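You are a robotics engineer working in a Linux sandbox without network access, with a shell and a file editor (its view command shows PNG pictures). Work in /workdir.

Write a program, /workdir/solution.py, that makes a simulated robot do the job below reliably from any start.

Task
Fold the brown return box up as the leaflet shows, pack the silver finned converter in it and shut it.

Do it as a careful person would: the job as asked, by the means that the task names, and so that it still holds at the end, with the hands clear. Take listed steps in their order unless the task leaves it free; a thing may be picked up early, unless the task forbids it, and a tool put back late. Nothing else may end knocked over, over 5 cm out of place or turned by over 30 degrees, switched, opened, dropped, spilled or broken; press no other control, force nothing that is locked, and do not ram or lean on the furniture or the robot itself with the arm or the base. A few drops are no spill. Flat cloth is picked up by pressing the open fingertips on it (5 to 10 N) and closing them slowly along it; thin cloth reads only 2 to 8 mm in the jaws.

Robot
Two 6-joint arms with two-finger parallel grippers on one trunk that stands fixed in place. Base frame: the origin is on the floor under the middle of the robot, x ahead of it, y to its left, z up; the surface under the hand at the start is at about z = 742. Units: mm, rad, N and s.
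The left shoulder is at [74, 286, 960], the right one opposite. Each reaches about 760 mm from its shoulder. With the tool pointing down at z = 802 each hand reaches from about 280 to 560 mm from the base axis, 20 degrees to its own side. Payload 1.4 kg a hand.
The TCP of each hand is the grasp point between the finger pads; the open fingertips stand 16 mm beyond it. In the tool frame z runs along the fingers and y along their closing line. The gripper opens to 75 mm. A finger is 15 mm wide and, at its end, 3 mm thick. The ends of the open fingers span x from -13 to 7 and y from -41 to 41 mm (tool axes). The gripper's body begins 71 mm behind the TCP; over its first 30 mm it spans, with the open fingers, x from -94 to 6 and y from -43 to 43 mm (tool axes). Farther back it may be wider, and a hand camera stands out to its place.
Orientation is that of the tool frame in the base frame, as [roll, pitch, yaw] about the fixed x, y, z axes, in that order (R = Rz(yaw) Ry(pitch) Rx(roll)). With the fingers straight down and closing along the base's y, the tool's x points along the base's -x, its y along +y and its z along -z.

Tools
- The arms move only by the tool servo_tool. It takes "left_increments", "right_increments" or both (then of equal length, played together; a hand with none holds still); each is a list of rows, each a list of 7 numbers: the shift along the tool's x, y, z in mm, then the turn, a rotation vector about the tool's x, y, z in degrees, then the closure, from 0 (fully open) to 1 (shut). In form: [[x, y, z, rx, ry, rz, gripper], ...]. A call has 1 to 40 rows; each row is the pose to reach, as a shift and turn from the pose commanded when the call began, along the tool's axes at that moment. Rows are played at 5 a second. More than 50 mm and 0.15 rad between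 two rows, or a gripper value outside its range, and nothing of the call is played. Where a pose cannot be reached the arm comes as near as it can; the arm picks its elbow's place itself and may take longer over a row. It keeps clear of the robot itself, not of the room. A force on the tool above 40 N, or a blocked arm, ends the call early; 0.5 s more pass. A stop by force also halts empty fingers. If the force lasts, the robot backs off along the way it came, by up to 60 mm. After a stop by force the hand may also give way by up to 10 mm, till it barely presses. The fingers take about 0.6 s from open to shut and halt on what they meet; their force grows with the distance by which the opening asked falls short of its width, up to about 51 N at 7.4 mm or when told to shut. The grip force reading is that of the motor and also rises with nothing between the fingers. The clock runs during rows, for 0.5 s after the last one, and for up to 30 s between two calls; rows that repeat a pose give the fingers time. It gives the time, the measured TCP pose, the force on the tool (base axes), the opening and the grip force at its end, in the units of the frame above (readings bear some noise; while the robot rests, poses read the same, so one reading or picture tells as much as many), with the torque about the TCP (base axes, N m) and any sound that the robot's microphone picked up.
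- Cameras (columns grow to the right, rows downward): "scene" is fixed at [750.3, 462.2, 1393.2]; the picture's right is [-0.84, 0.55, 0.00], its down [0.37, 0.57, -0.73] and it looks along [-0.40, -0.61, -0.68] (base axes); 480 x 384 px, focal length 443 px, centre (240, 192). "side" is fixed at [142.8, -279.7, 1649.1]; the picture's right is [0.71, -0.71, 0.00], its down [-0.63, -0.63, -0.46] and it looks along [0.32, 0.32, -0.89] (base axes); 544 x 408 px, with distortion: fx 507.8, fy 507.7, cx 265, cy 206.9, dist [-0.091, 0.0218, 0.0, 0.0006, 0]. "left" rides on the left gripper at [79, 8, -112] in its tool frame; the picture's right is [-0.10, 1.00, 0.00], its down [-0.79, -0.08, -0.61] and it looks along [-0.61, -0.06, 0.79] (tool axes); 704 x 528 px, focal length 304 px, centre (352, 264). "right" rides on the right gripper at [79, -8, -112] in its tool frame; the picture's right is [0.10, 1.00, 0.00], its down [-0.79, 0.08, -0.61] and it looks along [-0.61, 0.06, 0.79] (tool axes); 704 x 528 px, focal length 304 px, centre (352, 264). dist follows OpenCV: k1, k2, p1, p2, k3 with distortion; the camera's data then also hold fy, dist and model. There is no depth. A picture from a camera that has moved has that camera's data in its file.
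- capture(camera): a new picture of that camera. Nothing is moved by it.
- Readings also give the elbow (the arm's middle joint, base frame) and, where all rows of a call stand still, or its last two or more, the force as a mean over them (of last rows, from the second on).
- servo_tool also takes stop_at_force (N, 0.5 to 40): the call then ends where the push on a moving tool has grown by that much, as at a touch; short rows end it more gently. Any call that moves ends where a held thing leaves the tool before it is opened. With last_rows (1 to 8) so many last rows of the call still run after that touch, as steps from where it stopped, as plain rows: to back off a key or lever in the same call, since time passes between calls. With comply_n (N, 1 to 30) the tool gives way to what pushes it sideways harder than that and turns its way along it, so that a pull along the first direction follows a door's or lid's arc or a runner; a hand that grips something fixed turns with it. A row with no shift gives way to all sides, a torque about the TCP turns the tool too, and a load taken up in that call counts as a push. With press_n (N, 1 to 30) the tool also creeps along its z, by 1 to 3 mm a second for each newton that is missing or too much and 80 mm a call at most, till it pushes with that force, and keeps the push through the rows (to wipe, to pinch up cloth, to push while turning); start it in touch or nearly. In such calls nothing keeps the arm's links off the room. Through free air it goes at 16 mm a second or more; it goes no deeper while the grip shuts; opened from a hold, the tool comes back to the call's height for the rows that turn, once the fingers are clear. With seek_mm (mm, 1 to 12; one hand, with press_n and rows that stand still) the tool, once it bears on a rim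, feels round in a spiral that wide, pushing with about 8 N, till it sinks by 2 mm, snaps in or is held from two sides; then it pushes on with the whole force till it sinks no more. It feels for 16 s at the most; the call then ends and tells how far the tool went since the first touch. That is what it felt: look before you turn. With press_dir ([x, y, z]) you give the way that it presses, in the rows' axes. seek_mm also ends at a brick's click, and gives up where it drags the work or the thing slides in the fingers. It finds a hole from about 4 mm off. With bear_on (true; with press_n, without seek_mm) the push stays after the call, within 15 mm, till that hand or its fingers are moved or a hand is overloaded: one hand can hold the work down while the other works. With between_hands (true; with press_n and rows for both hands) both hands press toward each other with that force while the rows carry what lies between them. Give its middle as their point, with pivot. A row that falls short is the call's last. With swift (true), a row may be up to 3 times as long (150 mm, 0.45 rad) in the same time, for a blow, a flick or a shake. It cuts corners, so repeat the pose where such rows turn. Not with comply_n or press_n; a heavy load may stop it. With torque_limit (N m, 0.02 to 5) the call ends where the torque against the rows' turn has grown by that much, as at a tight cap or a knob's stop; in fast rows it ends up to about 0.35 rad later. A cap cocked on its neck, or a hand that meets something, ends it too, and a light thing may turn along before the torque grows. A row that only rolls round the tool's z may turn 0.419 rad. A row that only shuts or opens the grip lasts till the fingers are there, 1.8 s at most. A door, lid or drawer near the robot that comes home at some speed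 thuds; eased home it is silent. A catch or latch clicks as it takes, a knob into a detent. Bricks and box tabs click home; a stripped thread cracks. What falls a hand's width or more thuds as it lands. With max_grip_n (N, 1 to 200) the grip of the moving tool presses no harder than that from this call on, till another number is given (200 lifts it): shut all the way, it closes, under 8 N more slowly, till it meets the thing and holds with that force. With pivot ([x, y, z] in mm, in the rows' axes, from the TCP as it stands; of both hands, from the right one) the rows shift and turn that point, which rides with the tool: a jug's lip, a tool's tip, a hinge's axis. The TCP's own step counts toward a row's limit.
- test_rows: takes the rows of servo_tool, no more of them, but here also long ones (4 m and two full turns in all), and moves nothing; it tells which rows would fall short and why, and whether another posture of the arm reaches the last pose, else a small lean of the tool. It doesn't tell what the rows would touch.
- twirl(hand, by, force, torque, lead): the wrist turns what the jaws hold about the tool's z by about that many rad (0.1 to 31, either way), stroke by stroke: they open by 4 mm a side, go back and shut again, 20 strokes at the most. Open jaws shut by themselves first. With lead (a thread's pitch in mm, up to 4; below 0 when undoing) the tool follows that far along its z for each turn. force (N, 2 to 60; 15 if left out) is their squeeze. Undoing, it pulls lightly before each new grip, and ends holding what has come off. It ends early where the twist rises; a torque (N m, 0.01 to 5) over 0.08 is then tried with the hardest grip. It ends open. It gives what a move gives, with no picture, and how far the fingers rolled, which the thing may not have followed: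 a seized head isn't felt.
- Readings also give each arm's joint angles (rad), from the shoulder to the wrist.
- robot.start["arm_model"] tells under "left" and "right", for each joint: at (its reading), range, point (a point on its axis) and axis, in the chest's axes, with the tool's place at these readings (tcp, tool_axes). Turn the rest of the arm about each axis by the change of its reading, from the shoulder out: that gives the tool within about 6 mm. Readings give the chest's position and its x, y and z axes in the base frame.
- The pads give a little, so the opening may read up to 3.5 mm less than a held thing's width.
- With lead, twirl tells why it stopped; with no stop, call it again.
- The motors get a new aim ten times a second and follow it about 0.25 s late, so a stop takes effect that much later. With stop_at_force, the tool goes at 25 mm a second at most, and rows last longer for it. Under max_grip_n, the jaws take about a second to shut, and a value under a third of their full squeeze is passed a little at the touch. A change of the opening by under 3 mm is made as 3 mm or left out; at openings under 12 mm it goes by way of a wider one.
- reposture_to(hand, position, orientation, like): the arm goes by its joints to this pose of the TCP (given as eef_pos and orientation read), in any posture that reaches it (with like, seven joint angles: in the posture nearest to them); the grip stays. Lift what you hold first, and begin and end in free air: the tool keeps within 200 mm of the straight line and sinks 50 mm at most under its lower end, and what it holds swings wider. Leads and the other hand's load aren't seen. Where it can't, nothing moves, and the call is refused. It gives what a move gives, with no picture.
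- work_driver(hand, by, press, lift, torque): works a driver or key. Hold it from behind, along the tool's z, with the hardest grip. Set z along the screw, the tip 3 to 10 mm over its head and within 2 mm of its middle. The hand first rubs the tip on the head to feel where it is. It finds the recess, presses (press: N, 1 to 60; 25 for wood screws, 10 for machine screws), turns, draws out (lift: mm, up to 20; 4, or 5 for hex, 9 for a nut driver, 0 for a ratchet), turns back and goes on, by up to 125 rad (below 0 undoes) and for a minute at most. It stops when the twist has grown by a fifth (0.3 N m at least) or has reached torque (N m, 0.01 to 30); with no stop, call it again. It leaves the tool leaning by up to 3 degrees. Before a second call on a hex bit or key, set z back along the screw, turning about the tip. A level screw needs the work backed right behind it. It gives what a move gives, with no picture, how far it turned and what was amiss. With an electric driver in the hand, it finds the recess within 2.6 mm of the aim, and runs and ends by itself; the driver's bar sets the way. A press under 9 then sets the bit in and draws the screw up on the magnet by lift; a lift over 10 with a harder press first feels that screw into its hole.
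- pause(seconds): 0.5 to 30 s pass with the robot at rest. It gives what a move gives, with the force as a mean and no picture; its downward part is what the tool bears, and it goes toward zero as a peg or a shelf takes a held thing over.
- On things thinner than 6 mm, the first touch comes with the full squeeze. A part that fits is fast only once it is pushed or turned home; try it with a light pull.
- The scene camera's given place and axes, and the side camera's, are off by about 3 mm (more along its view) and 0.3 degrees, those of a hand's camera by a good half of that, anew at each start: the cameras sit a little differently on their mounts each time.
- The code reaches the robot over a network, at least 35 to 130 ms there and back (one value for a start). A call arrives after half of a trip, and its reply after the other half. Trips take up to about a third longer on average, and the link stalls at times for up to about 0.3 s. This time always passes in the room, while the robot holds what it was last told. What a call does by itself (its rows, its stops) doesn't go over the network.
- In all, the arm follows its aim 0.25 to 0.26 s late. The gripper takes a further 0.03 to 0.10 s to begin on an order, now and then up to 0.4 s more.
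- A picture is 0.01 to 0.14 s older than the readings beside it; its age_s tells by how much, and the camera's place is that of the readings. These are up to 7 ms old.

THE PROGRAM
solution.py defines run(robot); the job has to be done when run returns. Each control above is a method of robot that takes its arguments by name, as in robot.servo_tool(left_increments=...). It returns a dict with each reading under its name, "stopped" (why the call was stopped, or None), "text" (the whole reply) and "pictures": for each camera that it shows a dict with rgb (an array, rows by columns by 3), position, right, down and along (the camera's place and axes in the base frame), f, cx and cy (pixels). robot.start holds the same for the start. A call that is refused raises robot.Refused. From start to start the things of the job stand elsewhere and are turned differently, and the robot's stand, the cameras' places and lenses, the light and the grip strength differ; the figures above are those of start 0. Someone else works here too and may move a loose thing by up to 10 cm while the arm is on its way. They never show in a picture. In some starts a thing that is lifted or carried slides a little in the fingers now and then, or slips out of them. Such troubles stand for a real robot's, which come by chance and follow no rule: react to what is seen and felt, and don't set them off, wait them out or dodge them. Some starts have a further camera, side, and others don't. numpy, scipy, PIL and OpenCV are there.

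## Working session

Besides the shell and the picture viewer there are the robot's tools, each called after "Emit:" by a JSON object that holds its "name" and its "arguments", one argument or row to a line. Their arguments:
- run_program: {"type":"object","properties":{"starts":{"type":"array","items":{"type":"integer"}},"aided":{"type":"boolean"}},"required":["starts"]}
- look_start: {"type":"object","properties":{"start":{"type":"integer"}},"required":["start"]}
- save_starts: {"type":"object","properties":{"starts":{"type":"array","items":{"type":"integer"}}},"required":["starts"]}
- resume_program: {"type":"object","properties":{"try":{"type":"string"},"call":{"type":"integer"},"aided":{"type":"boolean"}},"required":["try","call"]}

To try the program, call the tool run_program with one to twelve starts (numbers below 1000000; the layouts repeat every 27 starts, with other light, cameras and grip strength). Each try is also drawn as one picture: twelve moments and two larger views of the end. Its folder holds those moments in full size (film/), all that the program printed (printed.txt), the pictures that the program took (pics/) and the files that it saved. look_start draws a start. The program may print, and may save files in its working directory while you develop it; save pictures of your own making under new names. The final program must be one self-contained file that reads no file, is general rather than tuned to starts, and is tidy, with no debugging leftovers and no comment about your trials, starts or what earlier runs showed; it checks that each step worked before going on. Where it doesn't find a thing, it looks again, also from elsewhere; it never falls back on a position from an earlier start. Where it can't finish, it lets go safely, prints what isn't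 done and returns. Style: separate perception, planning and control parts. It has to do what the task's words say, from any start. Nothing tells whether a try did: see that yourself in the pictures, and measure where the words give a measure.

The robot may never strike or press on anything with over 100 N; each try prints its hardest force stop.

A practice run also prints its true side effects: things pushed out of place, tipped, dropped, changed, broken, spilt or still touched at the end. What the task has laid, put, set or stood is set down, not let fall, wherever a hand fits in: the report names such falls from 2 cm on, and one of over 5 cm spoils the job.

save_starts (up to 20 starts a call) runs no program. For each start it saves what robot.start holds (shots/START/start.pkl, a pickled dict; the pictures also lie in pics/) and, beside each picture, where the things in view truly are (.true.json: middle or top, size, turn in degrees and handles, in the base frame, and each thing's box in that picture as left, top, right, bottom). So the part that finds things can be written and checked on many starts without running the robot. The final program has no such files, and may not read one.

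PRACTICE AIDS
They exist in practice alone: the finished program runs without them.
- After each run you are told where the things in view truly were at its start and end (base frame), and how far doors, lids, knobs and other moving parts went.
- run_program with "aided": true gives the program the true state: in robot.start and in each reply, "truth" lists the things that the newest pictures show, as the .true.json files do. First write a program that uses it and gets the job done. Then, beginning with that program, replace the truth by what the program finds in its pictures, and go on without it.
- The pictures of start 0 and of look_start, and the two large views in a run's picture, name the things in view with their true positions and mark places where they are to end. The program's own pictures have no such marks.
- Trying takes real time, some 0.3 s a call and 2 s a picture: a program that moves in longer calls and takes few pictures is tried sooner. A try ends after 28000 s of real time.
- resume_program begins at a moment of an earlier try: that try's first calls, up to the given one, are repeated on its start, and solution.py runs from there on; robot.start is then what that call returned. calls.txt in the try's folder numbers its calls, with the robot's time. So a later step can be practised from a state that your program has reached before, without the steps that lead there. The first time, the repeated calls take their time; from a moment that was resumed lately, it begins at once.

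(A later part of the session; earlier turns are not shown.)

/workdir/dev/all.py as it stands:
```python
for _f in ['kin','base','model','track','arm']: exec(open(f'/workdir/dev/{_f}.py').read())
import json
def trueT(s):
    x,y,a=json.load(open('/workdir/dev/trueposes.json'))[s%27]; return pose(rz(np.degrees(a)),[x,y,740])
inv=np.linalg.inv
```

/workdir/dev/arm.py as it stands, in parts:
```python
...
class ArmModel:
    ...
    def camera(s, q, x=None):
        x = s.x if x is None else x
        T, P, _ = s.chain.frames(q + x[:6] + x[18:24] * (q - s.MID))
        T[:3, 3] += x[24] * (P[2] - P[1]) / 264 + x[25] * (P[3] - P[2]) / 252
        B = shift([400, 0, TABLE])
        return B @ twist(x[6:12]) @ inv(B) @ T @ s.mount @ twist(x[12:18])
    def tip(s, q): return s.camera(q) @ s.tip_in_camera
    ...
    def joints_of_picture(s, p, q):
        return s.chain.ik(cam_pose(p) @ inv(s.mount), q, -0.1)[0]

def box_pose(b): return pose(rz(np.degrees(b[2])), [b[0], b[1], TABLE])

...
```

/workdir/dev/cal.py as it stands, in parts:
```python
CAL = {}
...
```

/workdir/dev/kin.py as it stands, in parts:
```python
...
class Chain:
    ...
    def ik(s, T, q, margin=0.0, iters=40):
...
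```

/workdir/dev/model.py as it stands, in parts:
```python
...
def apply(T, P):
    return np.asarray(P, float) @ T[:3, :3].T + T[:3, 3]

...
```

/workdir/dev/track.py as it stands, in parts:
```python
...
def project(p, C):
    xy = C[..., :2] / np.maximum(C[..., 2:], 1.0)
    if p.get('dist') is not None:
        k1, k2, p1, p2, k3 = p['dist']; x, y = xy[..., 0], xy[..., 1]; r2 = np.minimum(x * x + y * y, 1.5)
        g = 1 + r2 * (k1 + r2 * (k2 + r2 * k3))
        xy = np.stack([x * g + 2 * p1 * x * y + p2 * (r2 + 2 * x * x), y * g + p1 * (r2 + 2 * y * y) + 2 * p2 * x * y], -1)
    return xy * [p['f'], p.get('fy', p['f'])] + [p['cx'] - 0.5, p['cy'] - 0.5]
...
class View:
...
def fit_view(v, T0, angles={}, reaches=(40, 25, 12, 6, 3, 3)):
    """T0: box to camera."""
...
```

Emit:
{"name": "run_program", "arguments": {
  "starts": [1],
  "aided": true
}}

```text
start 1: the program ran to its end; ended at 29 s after 23 calls; force stops 0; side effects: pk box is still touched; picture: runs/007_start1/film.png
truly, at the start (base frame, mm): brown return box middle [386.0, 92.0, 741.0], turned -77.0 degrees; silver finned converter middle [328.0, -132.0, 752.0], turned 17.0 degrees; brown return box inside top [387.0, 93.0, 743.0], turned -77.0 degrees; brown return box left side middle [364.0, 191.0, 741.0], turned to 0.0 degrees (shut 90.0, open 0.0); brown return box left front ear middle [296.0, 175.0, 741.0], turned to -0.0 degrees (shut 90.0, open 0.0); brown return box right front ear middle [340.0, -21.0, 741.0], turned to -0.0 degrees (shut 90.0, open 0.0); brown return box left back ear middle [430.0, 205.0, 741.0], turned to 0.0 degrees (shut 90.0, open 0.0); brown return box front wall middle [319.0, 77.0, 741.0], turned to -0.0 degrees (shut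 90.0, open 0.0); brown return box wall top middle [297.0, 73.0, 741.0], turned to -0.0 degrees (shut 90.0, open 0.0); brown return box back wall middle [452.0, 107.0, 741.0], turned to 0.0 degrees (shut 90.0, open 0.0); brown return box inner wall middle [276.0, 68.0, 741.0], turned to 0.0 degrees (shut 90.0, open 0.0); brown return box right side middle [408.0, -6.0, 741.0], turned to 0.0 degrees (shut 90.0, open 0.0); brown return box left lid wing middle [497.0, 209.0, 741.0], turned to 0.0 degrees (shut 90.0, open 0.0); brown return box lid middle [514.0, 121.0, 741.0], turned to 0.0 degrees (shut 90.0, open 0.0); burnt fan middle [279.0, -280.0, 754.0], turned -96.0 degrees; tray middle [410.0, -260.0, 754.0], turned -90.0 degrees
truly, at the end (base frame, mm): brown return box middle [394.0, 101.0, 741.0], turned -77.0 degrees; silver finned converter middle [328.0, -132.0, 752.0], turned 17.0 degrees; brown return box inside top [396.0, 101.0, 743.0], turned -77.0 degrees; brown return box left side middle [372.0, 199.0, 742.0], turned to 1.3 degrees (shut 90.0, open 0.0); brown return box front wall middle [328.0, 85.0, 742.0], turned to 0.0 degrees (shut 90.0, open 0.0); brown return box left front ear middle [304.0, 183.0, 742.0], turned to 0.0 degrees (shut 90.0, open 0.0); brown return box back wall middle [461.0, 116.0, 741.0], turned to 0.1 degrees (shut 90.0, open 0.0); brown return box right side middle [417.0, 3.0, 742.0], turned to 0.1 degrees (shut 90.0, open 0.0); brown return box wall top middle [306.0, 80.0, 742.0], turned to -0.0 degrees (shut 90.0, open 0.0); brown return box left back ear middle [437.0, 214.0, 742.0], turned to 0.2 degrees (shut 90.0, open 0.0); brown return box right front ear middle [349.0, -13.0, 742.0], turned to -0.0 degrees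 (shut 90.0, open 0.0); brown return box right back ear middle [482.0, 18.0, 742.0], turned to 0.1 degrees (shut 90.0, open 0.0); brown return box inner wall middle [284.0, 75.0, 742.0], turned to -0.0 degrees (shut 90.0, open 0.0); brown return box lid middle [522.0, 130.0, 742.0], turned to -0.0 degrees (shut 90.0, open 0.0); black test lead middle [395.0, 373.0, 744.0]; brown return box left lid wing middle [504.0, 219.0, 742.0], turned to 0.0 degrees (shut 90.0, open 0.0)
truly, parts that move: brown return box left side turns from 90 (shut) to 0 (open) degrees: 0 at the start, 0 to 1.3 on the way, 1.3 at the end; brown return box left front ear turns from 90 (shut) to 0 (open) degrees: -0 at the start, -0 to -0 on the way, 0 at the end; brown return box right front ear turns from 90 (shut) to 0 (open) degrees: -0 at the start, -0 to -0 on the way, -0 at the end; brown return box left back ear turns from 90 (shut) to 0 (open) degrees: 0 at the start, 0 to 0.2 on the way, 0.2 at the end; brown return box front wall turns from 90 (shut) to 0 (open) degrees: -0 at the start, -0 to -0 on the way, 0 at the end; brown return box wall top turns from 90 (shut) to 0 (open) degrees: -0 at the start, -0 to -0 on the way, -0 at the end; brown return box back wall turns from 90 (shut) to 0 (open) degrees: 0 at the start, 0 to 0.1 on the way, 0.1 at the end; brown return box inner wall turns from 90 (shut) to 0 (open) degrees: 0 at the start, 0 to 0 on the way, -0 at the end
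[ 1.62  1.44 -1.99] [[-0.0977048681105314, 0.9952154283282959, -9.982399412435008e-05, 1.7625061325283276], [-0.7868657401821462, -0.07731163489932845, -0.6122623767934762, -14.235958144816518], [-0.6093406811260076, -0.05974246669262242, 0.7906546477434847, 147.95443356967377], [0.0, 0.0, 0.0, 1.0]]
 r t10.1 tip [10.5 -4.2 14.7] lag [10.5  5.8 34.7] F [-6.9 -4.4 12.8] |  | [394.0, 101.0, 741.0] -77.0 0
 l t10.1 tip [  1.8 130.8  -0.1] lag [1.8 0.8 4.9] F [-0.1  0.3  2.9] |  | [394.0, 101.0, 741.0] -77.0 0
v124 l t11.1 tip [ -0.1 126.7  -0. ] lag [-0.1  2.7  3. ] F [-2.3  0.4  1.4] |  | [394.0, 101.0, 741.0] -77.0 0
v120 l t12.1 tip [ -0.  124.8  -0.2] lag [-0.   4.8  2.8] F [-0.9  2.8  2.4] |  | [394.0, 101.0, 741.0] -77.0 0
v116 l t13.0 tip [ -0.  124.6  -0.3] lag [-0.   8.6  2.7] F [-1.4  4.1  3.8] |  | [394.0, 101.0, 741.0] -77.0 0
v112 l t14.0 tip [  0.3 124.4  -0.1] lag [ 0.3 12.4  2.9] F [-0.8  5.1  5.6] |  | [394.0, 101.0, 741.0] -77.0 0
a0 l t15.2 tip [  0.2 124.4  -0.1] lag [ 0.2 12.4 -0.1] F [0.7 3.7 3.2] |  | [394.0, 101.0, 741.0] -77.0 0
a4 l t16.3 tip [  0.2 124.4   0. ] lag [ 0.3 12.5 -2.6] F [0.5 3.9 0.1] |  | [394.0, 101.0, 741.0] -77.0 0
a8 l t17.5 tip [  0.3 124.4   0.1] lag [ 0.3 12.8 -5.2] F [ 1.8  3.2 -1.3] |  | [394.0, 101.0, 741.0] -77.0 0
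a15 l t18.9 tip [ -6.5 118.3   4.9] lag [-6.5  7.6 -4.9] F [-1.   1.8 -1.5] | ls=1 | [394.0, 101.0, 741.0] -77.0 0
a22 l t20.2 tip [ -1.  112.4  10.5] lag [-1.   3.2 -3.8] F [-0.1  0.8 -1.3] | ls=1 | [394.0, 101.0, 741.0] -77.0 0
a30 l t21.6 tip [ -0.  110.2  15.6] lag [-0.   3.3 -3.4] F [-0.  -0.1 -1.6] | ls=1 | [394.0, 101.0, 741.0] -77.0 0
a40 l t23.1 tip [ -0.5 105.8  20. ] lag [-0.5  2.7 -4.4] F [-0.3 -0.1 -1.4] | ls=1 | [394.0, 101.0, 741.0] -77.0 0
a50 l t24.7 tip [ -1.1 101.6  25. ] lag [-1.1  3.2 -4.1] F [ 0.6  0.8 -2. ] | ls=1 | [394.0, 101.0, 741.0] -77.0 0
a60 l t26.2 tip [-0.4 96.1 30.7] lag [-0.4  3.1 -2.2] F [-0.8  0.1 -0.8] | ls=1 | [394.0, 101.0, 741.0] -77.0 0
off l t29.3 tip [ -0.8 134.5  23.8] lag [-0.8 -0.5 -1.2] F [ 1.2 -0.5 -0.2] | ls=1 | [394.0, 101.0, 741.0] -77.0 0
```

```bash
cd /workdir; cat > /tmp/t.py <<'EOF'
exec(open('dev/all.py').read()); exec(open('dev/cal.py').read())
D=pickle.load(open('runs/007_start1/log.pkl','rb')); B=box_pose(CAL[1]['box'])
M={h:ArmModel(D['start'],h) for h in ('left','right')}
for h in M: M[h].x,M[h].tip_in_camera=D['model'][h]
for e in D['log'][3:7]:
    if e['kind']=='move':
        for h in M:
            q=np.array(e['r'][h+'_joint angles'])[Chain.JOINTS]; qc=M[h].chain.ik(e['cmd'][h],q)[0]
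            print(h,q,np.degrees(q-qc),e['r'][h+'_force'],e['r'][h+'_ft_torque'])
o=[]
for e in D['log']:
    if e['kind']=='pic':
        p=e['r']['pictures']['left']; q=M['left'].joints_of_picture(p,np.array(e['last']['left_joint angles'])[Chain.JOINTS]); C=M['left'].camera(q)
        v=View(p); T,f=fit_view(v,inv(C)@B,{},(25,12,6,3,3)); print((inv(T)@M['left'].tip_in_camera)[:3,3],(inv(B)@M['left'].tip(q))[:3,3],np.median(abs(f['r'])))
        o.append(cv2.resize(p['rgb'][60:330,20:460,::-1],None,fx=1.7,fy=1.7,interpolation=cv2.INTER_CUBIC))
cv2.imwrite('v/a.png',np.hstack(o[1:3]))
EOF
python3 /tmp/t.py
```

```text
left [0.03 0.36 1.98 0.78 1.36 0.24] [-0.12 -0.02  0.4  -0.46  0.25 -0.02] [3.2, -1.2, -0.1] [-0.02, 0.02, 0.04]
right [0.81 0.68 1.49 0.47 1.48 0.24] [-0.11 -0.61  0.28  0.03 -0.02 -0.26] [4.5, 4.3, 0.0] [-0.1, 0.06, 0.08]
left [0.08 0.55 2.05 0.51 1.36 0.29] [-0.41 -0.2  -0.43  0.2   0.07 -0.49] [-0.2, 0.3, 0.5] [0.02, 0.02, -0.02]
right [0.81 0.83 1.58 0.24 1.48 0.25] [-0.22 -0.55  0.04  0.27 -0.07 -0.12] [0.5, -1.2, 1.0] [-0.06, 0.03, 0.0]
left [0.08 0.6  2.06 0.45 1.36 0.3 ] [-0.17 -0.81 -0.29  0.78  0.07 -0.25] [-0.2, 0.3, 2.9] [0.01, 0.01, -0.05]
right [0.81 0.84 1.57 0.18 1.48 0.25] [-0.09 -3.99 -0.8   2.05  0.08  0.12] [-5.8, -5.8, 12.8] [-0.35, -0.19, -0.13]
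left [0.1  0.6  2.06 0.45 1.36 0.31] [-0.34 -0.69  0.07  0.56  0.23 -0.44] [-2.3, -0.1, 1.4] [0.03, 0.01, -0.02]
right [0.81 0.84 1.57 0.18 1.48 0.25] [-0.09 -3.99 -0.8   2.05  0.08  0.12] [-5.0, -5.2, 12.7] [-0.42, -0.22, -0.17]
[ 9.78 32.92 57.28] [ 9.44 31.9  57.12] 0.09637626339772719
[ -8.17 120.85   0.21] [  0.03 124.21   0.32] 0.1261709754541574
[-9.46 91.33 30.69] [-0.52 95.98 30.95] 0.14868478486519843
[ -9.98 129.14  24.6 ] [ -0.74 134.58  24.1 ] 0.13345736191917268
```

View /workdir/v/a.png

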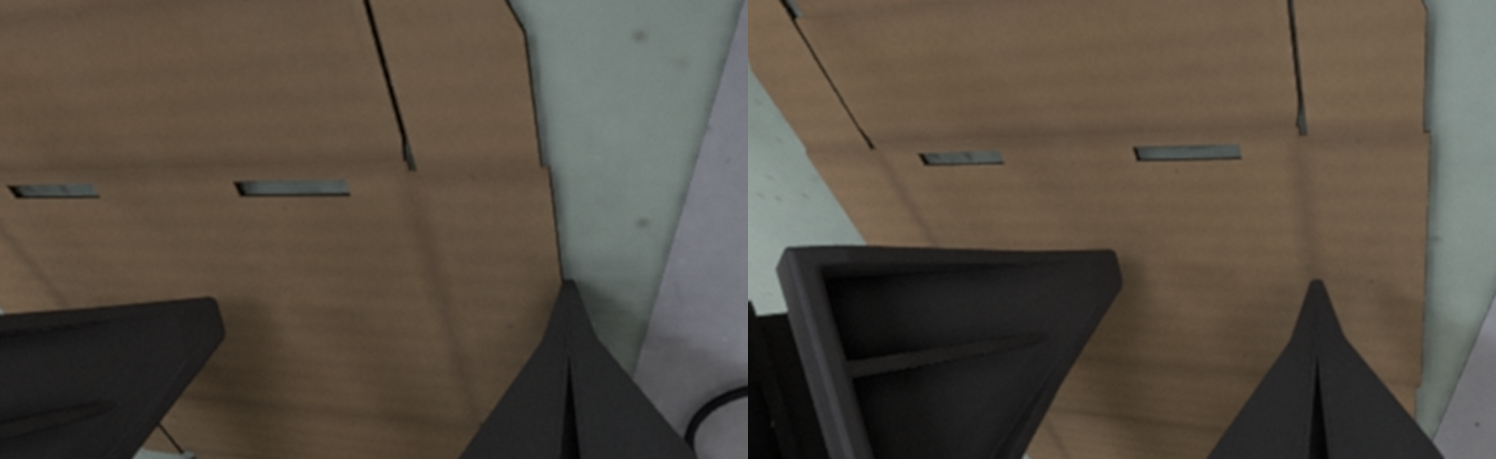

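```bash
cd /workdir; cat > /tmp/t.py <<'EOF'
exec(open('dev/all.py').read()); exec(open('dev/cal.py').read())
o=[]
for run,k in (('006',0),('006',2),('007',1)):
    D=pickle.load(open(f'runs/{run}_start1/log.pkl','rb')); B=box_pose(CAL[1]['box'])
    M={h:ArmModel(D['start'],h) for h in ('left','right')}
    for h in M: M[h].x,M[h].tip_in_camera=D['model'][h]
    e=[e for e in D['log'] if e['kind']=='pic'][k]
    p=e['r']['pictures']['left']; q=M['left'].joints_of_picture(p,np.array(e['last']['left_joint angles'])[Chain.JOINTS]); C=M['left'].camera(q)
    qr=np.array(e['last']['right_joint angles'])[Chain.JOINTS]; T=M['right'].tip(qr); print(qr,(inv(B)@T)[:3,3],e['last']['right_eef_pos'],e['last']['right_orientation'])
    im=cv2.resize(p['rgb'][150:330,0:200,::-1],None,fx=2.5,fy=2.5,interpolation=cv2.INTER_CUBIC)
    for P in ([6,0,0],[-6,0,0],[6,27,-75]):
        u=project(p,apply(inv(C)@T,P)); cv2.circle(im,tuple(((u-[0,150])*2.5).astype(int)),3,(0,0,255),-1)
    o.append(im)
cv2.imwrite('v/a.png',np.hstack(o))
EOF
python3 /tmp/t.py; python3 -c "
import cv2
im=cv2.imread('/workdir/runs/007_start1/film.png'); cv2.imwrite('/workdir/v/b.png',im[600:])"
```

```text
[0.81 0.83 1.57 0.24 1.48 0.25] [  2.2  -10.96  15.41] [388.6, 79.7, 768.1] [2.92, 0.463, -2.616]
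[0.81 0.85 1.57 0.21 1.48 0.25] [ 4.1  -8.65  6.53] [389.8, 82.6, 758.9] [2.916, 0.47, -2.616]
[0.81 0.84 1.57 0.18 1.48 0.25] [10.67 -3.75 15.02] [394.7, 87.9, 767.0] [2.904, 0.503, -2.623]
```

View /workdir/v/a.png

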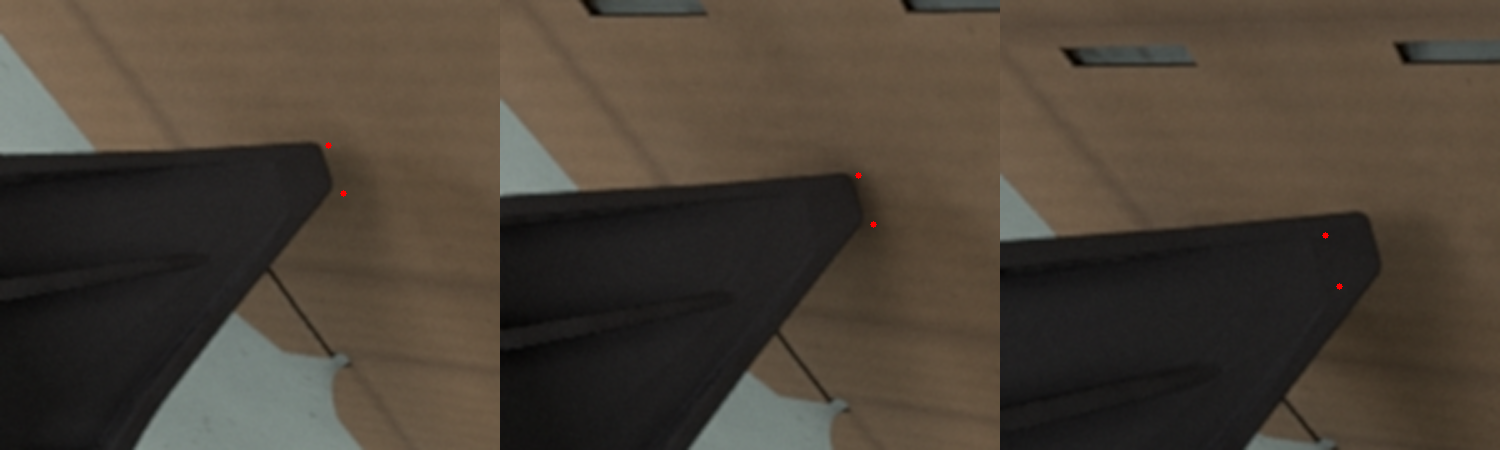

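```bash
cd /workdir; ls -la . dev runs start0/pics; wc -l dev/*.py
```

```text
.:
total 68
drwxr-xr-x  8 agent agent  4096 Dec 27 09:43 .
drwxr-xr-x 22 root  root   4096 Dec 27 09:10 ..
drwxr-xr-x  2 agent agent  4096 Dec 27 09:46 dev
drwxr-xr-x  2 agent agent  4096 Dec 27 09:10 pics
drwxr-xr-x  9 agent agent  4096 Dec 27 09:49 runs
drwxr-xr-x 42 agent agent  4096 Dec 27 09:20 shots
-rw-r--r--  1 agent agent 31435 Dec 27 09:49 solution.py
drwxr-xr-x  3 agent agent  4096 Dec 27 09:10 start0
drwxr-xr-x  2 agent agent  4096 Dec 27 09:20 v

dev:
total 22088
drwxr-xr-x 2 agent agent     4096 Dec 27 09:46 .
drwxr-xr-x 8 agent agent     4096 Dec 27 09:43 ..
-rw-r--r-- 1 agent agent      240 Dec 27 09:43 all.py
-rw-r--r-- 1 agent agent     4847 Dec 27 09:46 arm.py
-rw-r--r-- 1 agent agent     4348 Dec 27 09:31 base.py
-rw-r--r-- 1 agent agent     5443 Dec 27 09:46 cal.py
-rw-r--r-- 1 agent agent      613 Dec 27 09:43 cal0.pkl
-rw-r--r-- 1 agent agent      613 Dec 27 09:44 cal1.pkl
-rw-r--r-- 1 agent agent      613 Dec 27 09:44 cal15.pkl
-rw-r--r-- 1 agent agent      821 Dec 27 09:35 calib1.py
-rw-r--r-- 1 agent agent     1854 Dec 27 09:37 calib2.py
-rw-r--r-- 1 agent agent     3842 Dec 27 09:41 calib3.py
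-rw-r--r-- 1 agent agent     1078 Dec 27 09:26 e1.py
-rw-r--r-- 1 agent agent     1257 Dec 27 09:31 e2.py
-rw-r--r-- 1 agent agent     1228 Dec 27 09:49 e3.py
-rw-r--r-- 1 agent agent     1536 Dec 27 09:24 geo.py
-rw-r--r-- 1 agent agent     2159 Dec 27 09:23 kin.py
-rwxr-xr-x 1 agent agent      156 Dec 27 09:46 mk.sh
-rw-r--r-- 1 agent agent     3272 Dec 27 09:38 model.py
-rw-r--r-- 1 agent agent      653 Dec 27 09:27 mont.py
-rw-r--r-- 1 agent agent 17449088 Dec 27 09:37 ortho.npy
-rw-r--r-- 1 agent agent     3682 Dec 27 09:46 rig.py
-rw-r--r-- 1 agent agent     6456 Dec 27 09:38 track.py
-rw-r--r-- 1 agent agent     2477 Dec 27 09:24 trueposes.json
-rw-r--r-- 1 agent agent  2523354 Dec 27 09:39 views.pkl
-rw-r--r-- 1 agent agent  2523388 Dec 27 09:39 views2.pkl

runs:
total 36
drwxr-xr-x 9 agent agent 4096 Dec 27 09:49 .
drwxr-xr-x 8 agent agent 4096 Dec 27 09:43 ..
drwxr-xr-x 4 agent agent 4096 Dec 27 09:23 003_start0
drwxr-xr-x 4 agent agent 4096 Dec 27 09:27 004_start0
drwxr-xr-x 4 agent agent 4096 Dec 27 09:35 005_start0
drwxr-xr-x 4 agent agent 4096 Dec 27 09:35 005_start1
drwxr-xr-x 4 agent agent 4096 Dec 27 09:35 005_start15
drwxr-xr-x 4 agent agent 4096 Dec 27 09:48 006_start1
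drwxr-xr-x 4 agent agent 4096 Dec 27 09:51 007_start1

start0/pics:
total 1700
drwxr-xr-x 2 agent agent   4096 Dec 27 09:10 .
drwxr-xr-x 3 agent agent   4096 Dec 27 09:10 ..
-rw-r--r-- 1 agent agent    192 Jan  1  1970 000_left.json
-rw-r--r-- 1 agent agent 497626 Jan  1  1970 000_left.png
-rw-r--r-- 1 agent agent    195 Jan  1  1970 000_right.json
-rw-r--r-- 1 agent agent 514163 Jan  1  1970 000_right.png
-rw-r--r-- 1 agent agent    195 Jan  1  1970 000_scene.json
-rw-r--r-- 1 agent agent 332033 Jan  1  1970 000_scene.png
-rw-r--r-- 1 agent agent    271 Jan  1  1970 000_side.json
-rw-r--r-- 1 agent agent 362330 Jan  1  1970 000_side.png
    5 dev/all.py
   87 dev/arm.py
   81 dev/base.py
    4 dev/cal.py
   12 dev/calib1.py
   31 dev/calib2.py
   62 dev/calib3.py
   15 dev/e1.py
   22 dev/e2.py
   19 dev/e3.py
   31 dev/geo.py
   47 dev/kin.py
   61 dev/model.py
   11 dev/mont.py
   64 dev/rig.py
  116 dev/track.py
  668 total
```

```bash
cd /workdir; cat dev/kin.py dev/base.py dev/model.py
```

```text
import numpy as np
from scipy.spatial.transform import Rotation as Rot

def rodrigues(k, a):
    K = np.array([[0, -k[2], k[1]], [k[2], 0, -k[0]], [-k[1], k[0], 0]])
    return np.eye(3) + np.sin(a) * K + (1 - np.cos(a)) * K @ K

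def rotvec(R):
    w = np.array([R[2, 1] - R[1, 2], R[0, 2] - R[2, 0], R[1, 0] - R[0, 1]]) / 2
    s, c = np.linalg.norm(w), (np.trace(R) - 1) / 2
    if c < -0.9: return Rot.from_matrix(R).as_rotvec()
    return w if s < 1e-9 else w / s * np.arctan2(s, c)

class Chain:
    JOINTS = [0, 1, 3, 4, 5, 6]
    def __init__(s, start, h):
        m = start['arm_model'][h]; J = s.JOINTS
        C = np.array(start['chest axes']).T; c = np.array(start['chest position'])
        s.at = np.array(m['at'])[J]
        s.lo, s.hi = np.array(m['range'])[J].T
        s.point = np.array(m['point'])[J] @ C.T + c
        ax = np.array(m['axis'])[J] @ C.T
        s.axis = ax / np.linalg.norm(ax, axis=1)[:, None]
        U, _, V = np.linalg.svd(C @ np.array(m['tool_axes']).T)
        s.tool = np.eye(4); s.tool[:3, :3] = U @ V; s.tool[:3, 3] = C @ np.array(m['tcp']) + c
    def frames(s, q):
        R, t = np.eye(3), np.zeros(3); P, A = [], []
        for p, k, a in zip(s.point, s.axis, q - s.at):
            P.append(R @ p + t); A.append(R @ k)
            Q = rodrigues(k, a)
            t = t + R @ (p - Q @ p); R = R @ Q
        T = np.eye(4); T[:3, :3] = R @ s.tool[:3, :3]; T[:3, 3] = R @ s.tool[:3, 3] + t
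        return T, np.array(P), np.array(A)
    def fk(s, q): return s.frames(q)[0]
    def jac(s, q):
        T, P, A = s.frames(q)
        return T, np.vstack([np.cross(A, T[:3, 3] - P).T, A.T])
    def ik(s, T, q, margin=0.0, iters=40):
        q = np.array(q, float); W = np.array([1, 1, 1, 200, 200, 200.])
        for _ in range(iters):
            M, J = s.jac(q)
            e = np.r_[T[:3, 3] - M[:3, 3], rotvec(T[:3, :3] @ M[:3, :3].T)] * W
            if np.linalg.norm(e) < 0.02: break
            J = J * W[:, None]
            d = np.linalg.solve(J.T @ J + 25 * np.eye(6), J.T @ e)
            q = np.clip(q + d / max(1, np.abs(d).max() / 0.4), s.lo + margin, s.hi - margin)
        return q, np.linalg.norm(e)
import numpy as np, cv2, pickle, time
from scipy.spatial.transform import Rotation as Rot
np.set_printoptions(precision=2, suppress=True, linewidth=200)

def pose(R, p):
    T = np.eye(4); T[:3, :3] = R; T[:3, 3] = p
    return T
def rx(a): return Rot.from_euler('x', a, degrees=True).as_matrix()
def ry(a): return Rot.from_euler('y', a, degrees=True).as_matrix()
def rz(a): return Rot.from_euler('z', a, degrees=True).as_matrix()
DOWN = np.diag([-1., 1., -1.])
def read_pose(r, h):
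    return pose(Rot.from_euler('xyz', r[h + '_orientation']).as_matrix(), r[h + '_eef_pos'])
def interp(A, B, step=30., turn=0.1):
    w = Rot.from_matrix(A[:3, :3].T @ B[:3, :3]).as_rotvec()
    n = max(1, int(np.ceil(max(np.linalg.norm(B[:3, 3] - A[:3, 3]) / step, np.linalg.norm(w) / turn))))
    return [pose(A[:3, :3] @ Rot.from_rotvec(w * k / n).as_matrix(), A[:3, 3] + (B[:3, 3] - A[:3, 3]) * k / n) for k in range(1, n + 1)]

class Bot:
    def __init__(s, robot):
        s.r = robot; s.last = robot.start
        s.cmd = {h: read_pose(robot.start, h) for h in ('left', 'right')}
        s.grip = {h: 1 - robot.start[h + '_opening'] / 75. for h in ('left', 'right')}
        s.log = []
        s.chain = {h: Chain(robot.start, h) for h in ('left', 'right')}
        s.q = {h: np.array(robot.start[h + '_joint angles'])[Chain.JOINTS] for h in ('left', 'right')}
    def rows(s, h, poses, grips):
        inv = np.linalg.inv(s.cmd[h]); out = []
        for T, g in zip(poses, grips):
            D = inv @ T
            out.append([*map(float, D[:3, 3]), *map(float, np.degrees(Rot.from_matrix(D[:3, :3]).as_rotvec())), float(np.clip(g, 0, 1))])
        return out
    def play(s, paths, grips=None, **kw):
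        n = max(len(p) for p in paths.values())
        paths = {h: list(p) + [p[-1]] * (n - len(p)) for h, p in paths.items()}
        G = {}
        for h in paths:
            q = s.q[h]
            for k, T in enumerate(paths[h]):
                q, e = s.chain[h].ik(T, q, 0.01)
                if e > 0.5: raise RuntimeError('unreachable %s row %d of %d err %.1f q %s p %s' % (h, k, n, e, q, T[:3, 3]))
        for h in paths:
            g = (grips or {}).get(h, s.grip[h])
            G[h] = [g] * n if np.isscalar(g) else list(g) + [g[-1]] * (n - len(g))
        for i in range(0, n, 40):
            args = {h + '_increments': s.rows(h, paths[h][i:i + 40], G[h][i:i + 40]) for h in paths}
            s.last = s.r.servo_tool(**args, **kw)
            for h in paths:
                s.cmd[h] = paths[h][i:i + 40][-1]; s.grip[h] = G[h][i:i + 40][-1]
            s.log.append(dict(kind='move', cmd={h: T.copy() for h, T in s.cmd.items()}, r={k: v for k, v in s.last.items() if k != 'pictures'}))
            for h in paths: s.q[h] = np.array(s.last[h + '_joint angles'])[Chain.JOINTS]
            for l in s.last['text'].split('\n'):
                if not l.startswith(('time_s', 'left_', 'right_', 'chest', 'left joints', 'right joints')): print('  NOTE', l)
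            if s.last['stopped']:
                print('STOPPED', s.last['stopped'])
                for h in paths: s.cmd[h] = read_pose(s.last, h)
                break
        return s.last
    def go(s, step=30., turn=0.1, grips=None, **targets):
        return s.play({h: interp(s.cmd[h], T, step, turn) for h, T in targets.items()}, grips)
    def show(s, h, tag=''):
        M = read_pose(s.last, h); D = np.linalg.inv(s.cmd[h]) @ M
        print(tag, h, 't=%.1f' % s.last['time_s'], 'pos', M[:3, 3], 'lag', M[:3, 3] - s.cmd[h][:3, 3], 'rot', np.degrees(Rot.from_matrix(D[:3, :3]).as_rotvec()), 'F', s.last[h + '_force'], 'open', s.last[h + '_opening'])
    def snap(s, cam):
        r = s.r.capture(camera=cam)
        s.log.append(dict(kind='pic', cam=cam, cmd={h: T.copy() for h, T in s.cmd.items()}, r=r, last={k: v for k, v in s.last.items() if k != 'pictures'}))
        return r
    def save(s, name='log.pkl'):
        pickle.dump(dict(start=s.r.start, log=s.log), open(name, 'wb'))

def tool(az, tilt, roll=0.):
    return rz(az) @ ry(-tilt) @ rz(roll) @ DOWN

def path_ok(b, h, path, margin=0.05, q=None):
    q = b.q[h] if q is None else q
    for T in path:
        q, e = b.chain[h].ik(T, q, margin)
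        if e > 0.5: return False
    return True
def truth_of(r):
    return {t['name'].replace('brown return box', '').strip() or 'box': t for t in r['truth']}
# Box frame: origin under the middle of the base panel, u (x) from the front wall to the back wall, v (y) to the left.
THICK = 3.0
def mirrored(half):
    return half + [(u, -v) for u, v in half[::-1]]
def flipped(outline):
    return [(u, -v) for u, v in outline[::-1]]
SIDE = [(45.7, 81.5), (45.7, 119.5), (-45.7, 119.5), (-45.7, 81.5)]
FRONT_EAR = [(-45.7, 84.5), (-45.7, 117.5), (-74.0, 117.5), (-94.0, 107.5), (-94.0, 84.5)]
BACK_EAR = [(91.5, 84.5), (91.5, 107.5), (71.3, 117.5), (45.7, 117.5), (45.7, 84.5)]
WING = [(168.7, 77.0), (157.3, 107.0), (127.0, 107.0), (113.9, 100.6), (104.7, 94.3), (98.6, 88.3), (95.2, 83.3), (93.5, 77.0)]
# name: parent, point on the crease, direction of the crease (folding up is positive), outline
PANELS = {
    'base': (None, (0, 0), (1, 0), mirrored([(49, 81.5), (-49, 81.5)])),
    'left side': ('base', (0, 81.5), (1, 0), SIDE),
    'right side': ('base', (0, -81.5), (-1, 0), flipped(SIDE)),
    'left front ear': ('left side', (-45.7, 0), (0, 1), FRONT_EAR),
    'right front ear': ('right side', (-45.7, 0), (0, 1), flipped(FRONT_EAR)),
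    'left back ear': ('left side', (45.7, 0), (0, -1), BACK_EAR),
    'right back ear': ('right side', (45.7, 0), (0, -1), flipped(BACK_EAR)),
    'front wall': ('base', (-49, 0), (0, 1), mirrored([(-49, 81.5), (-54, 83), (-87, 83)])),
    'wall top': ('front wall', (-87, 0), (0, 1), mirrored([(-87, 78.5), (-94, 78.5)])),
    'inner wall': ('wall top', (-94, 0), (0, 1), mirrored([(-94, 78.5), (-129, 75.6), (-129, 62), (-132, 60), (-132, 29), (-129, 27)])),
    'back wall': ('base', (49, 0), (0, -1), mirrored([(87, 81.5), (49, 81.5)])),
    'lid': ('back wall', (87, 0), (0, -1), mirrored([(175.5, 78), (168.7, 78), (168.7, 77), (93.5, 77), (93.5, 78), (87, 78)])),
    'left lid wing': ('lid', (0, 77), (1, 0), WING),
    'right lid wing': ('lid', (0, -77), (-1, 0), flipped(WING)),
    'lid flap': ('lid', (175, 0), (0, -1), mirrored([(205, 60.5), (175, 72.5)])),
}
SLOT = [(-39.7, 26.6), (-44, 26.6), (-44, 62.6), (-39.7, 62.6)]
SLOTS = [SLOT, flipped(SLOT)]
NAMES = list(PANELS)

def panel_frames(angles):
    out = {}
    for name, (parent, at, axis, _) in PANELS.items():
        T = np.eye(4)
        if parent:
            R = rodrigues((*axis, 0), np.radians(angles.get(name, 0.0)))
            p = np.array([*at, THICK / 2])
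            T[:3, :3], T[:3, 3] = R, p - R @ p
            T = out[parent] @ T
        out[name] = T
    return out

def apply(T, P):
    return np.asarray(P, float) @ T[:3, :3].T + T[:3, 3]

def outline_samples(step=3.0):
    """Points along every cut edge of the card, on both faces: panel index, point, outward normal, edge id."""
    rows = []; eid = 0
    for i, name in enumerate(NAMES):
        for poly in [PANELS[name][3]] + (SLOTS if name == 'base' else []):
            poly = np.array(poly, float)
            for a, b in zip(poly, np.roll(poly, -1, 0)):
                L = np.linalg.norm(b - a); t = (b - a) / L; eid += 1
                n = max(1, int((L - 2) / step))
                if L < 2.5: continue
                for s in (np.arange(n) + 0.5) / n * (L - 2) + 1:
                    for z in (0, THICK):
                        rows.append([i, *(a + t * s), z, t[1], -t[0], 0, t[0], t[1], 0, eid])
    return np.array(rows)
```

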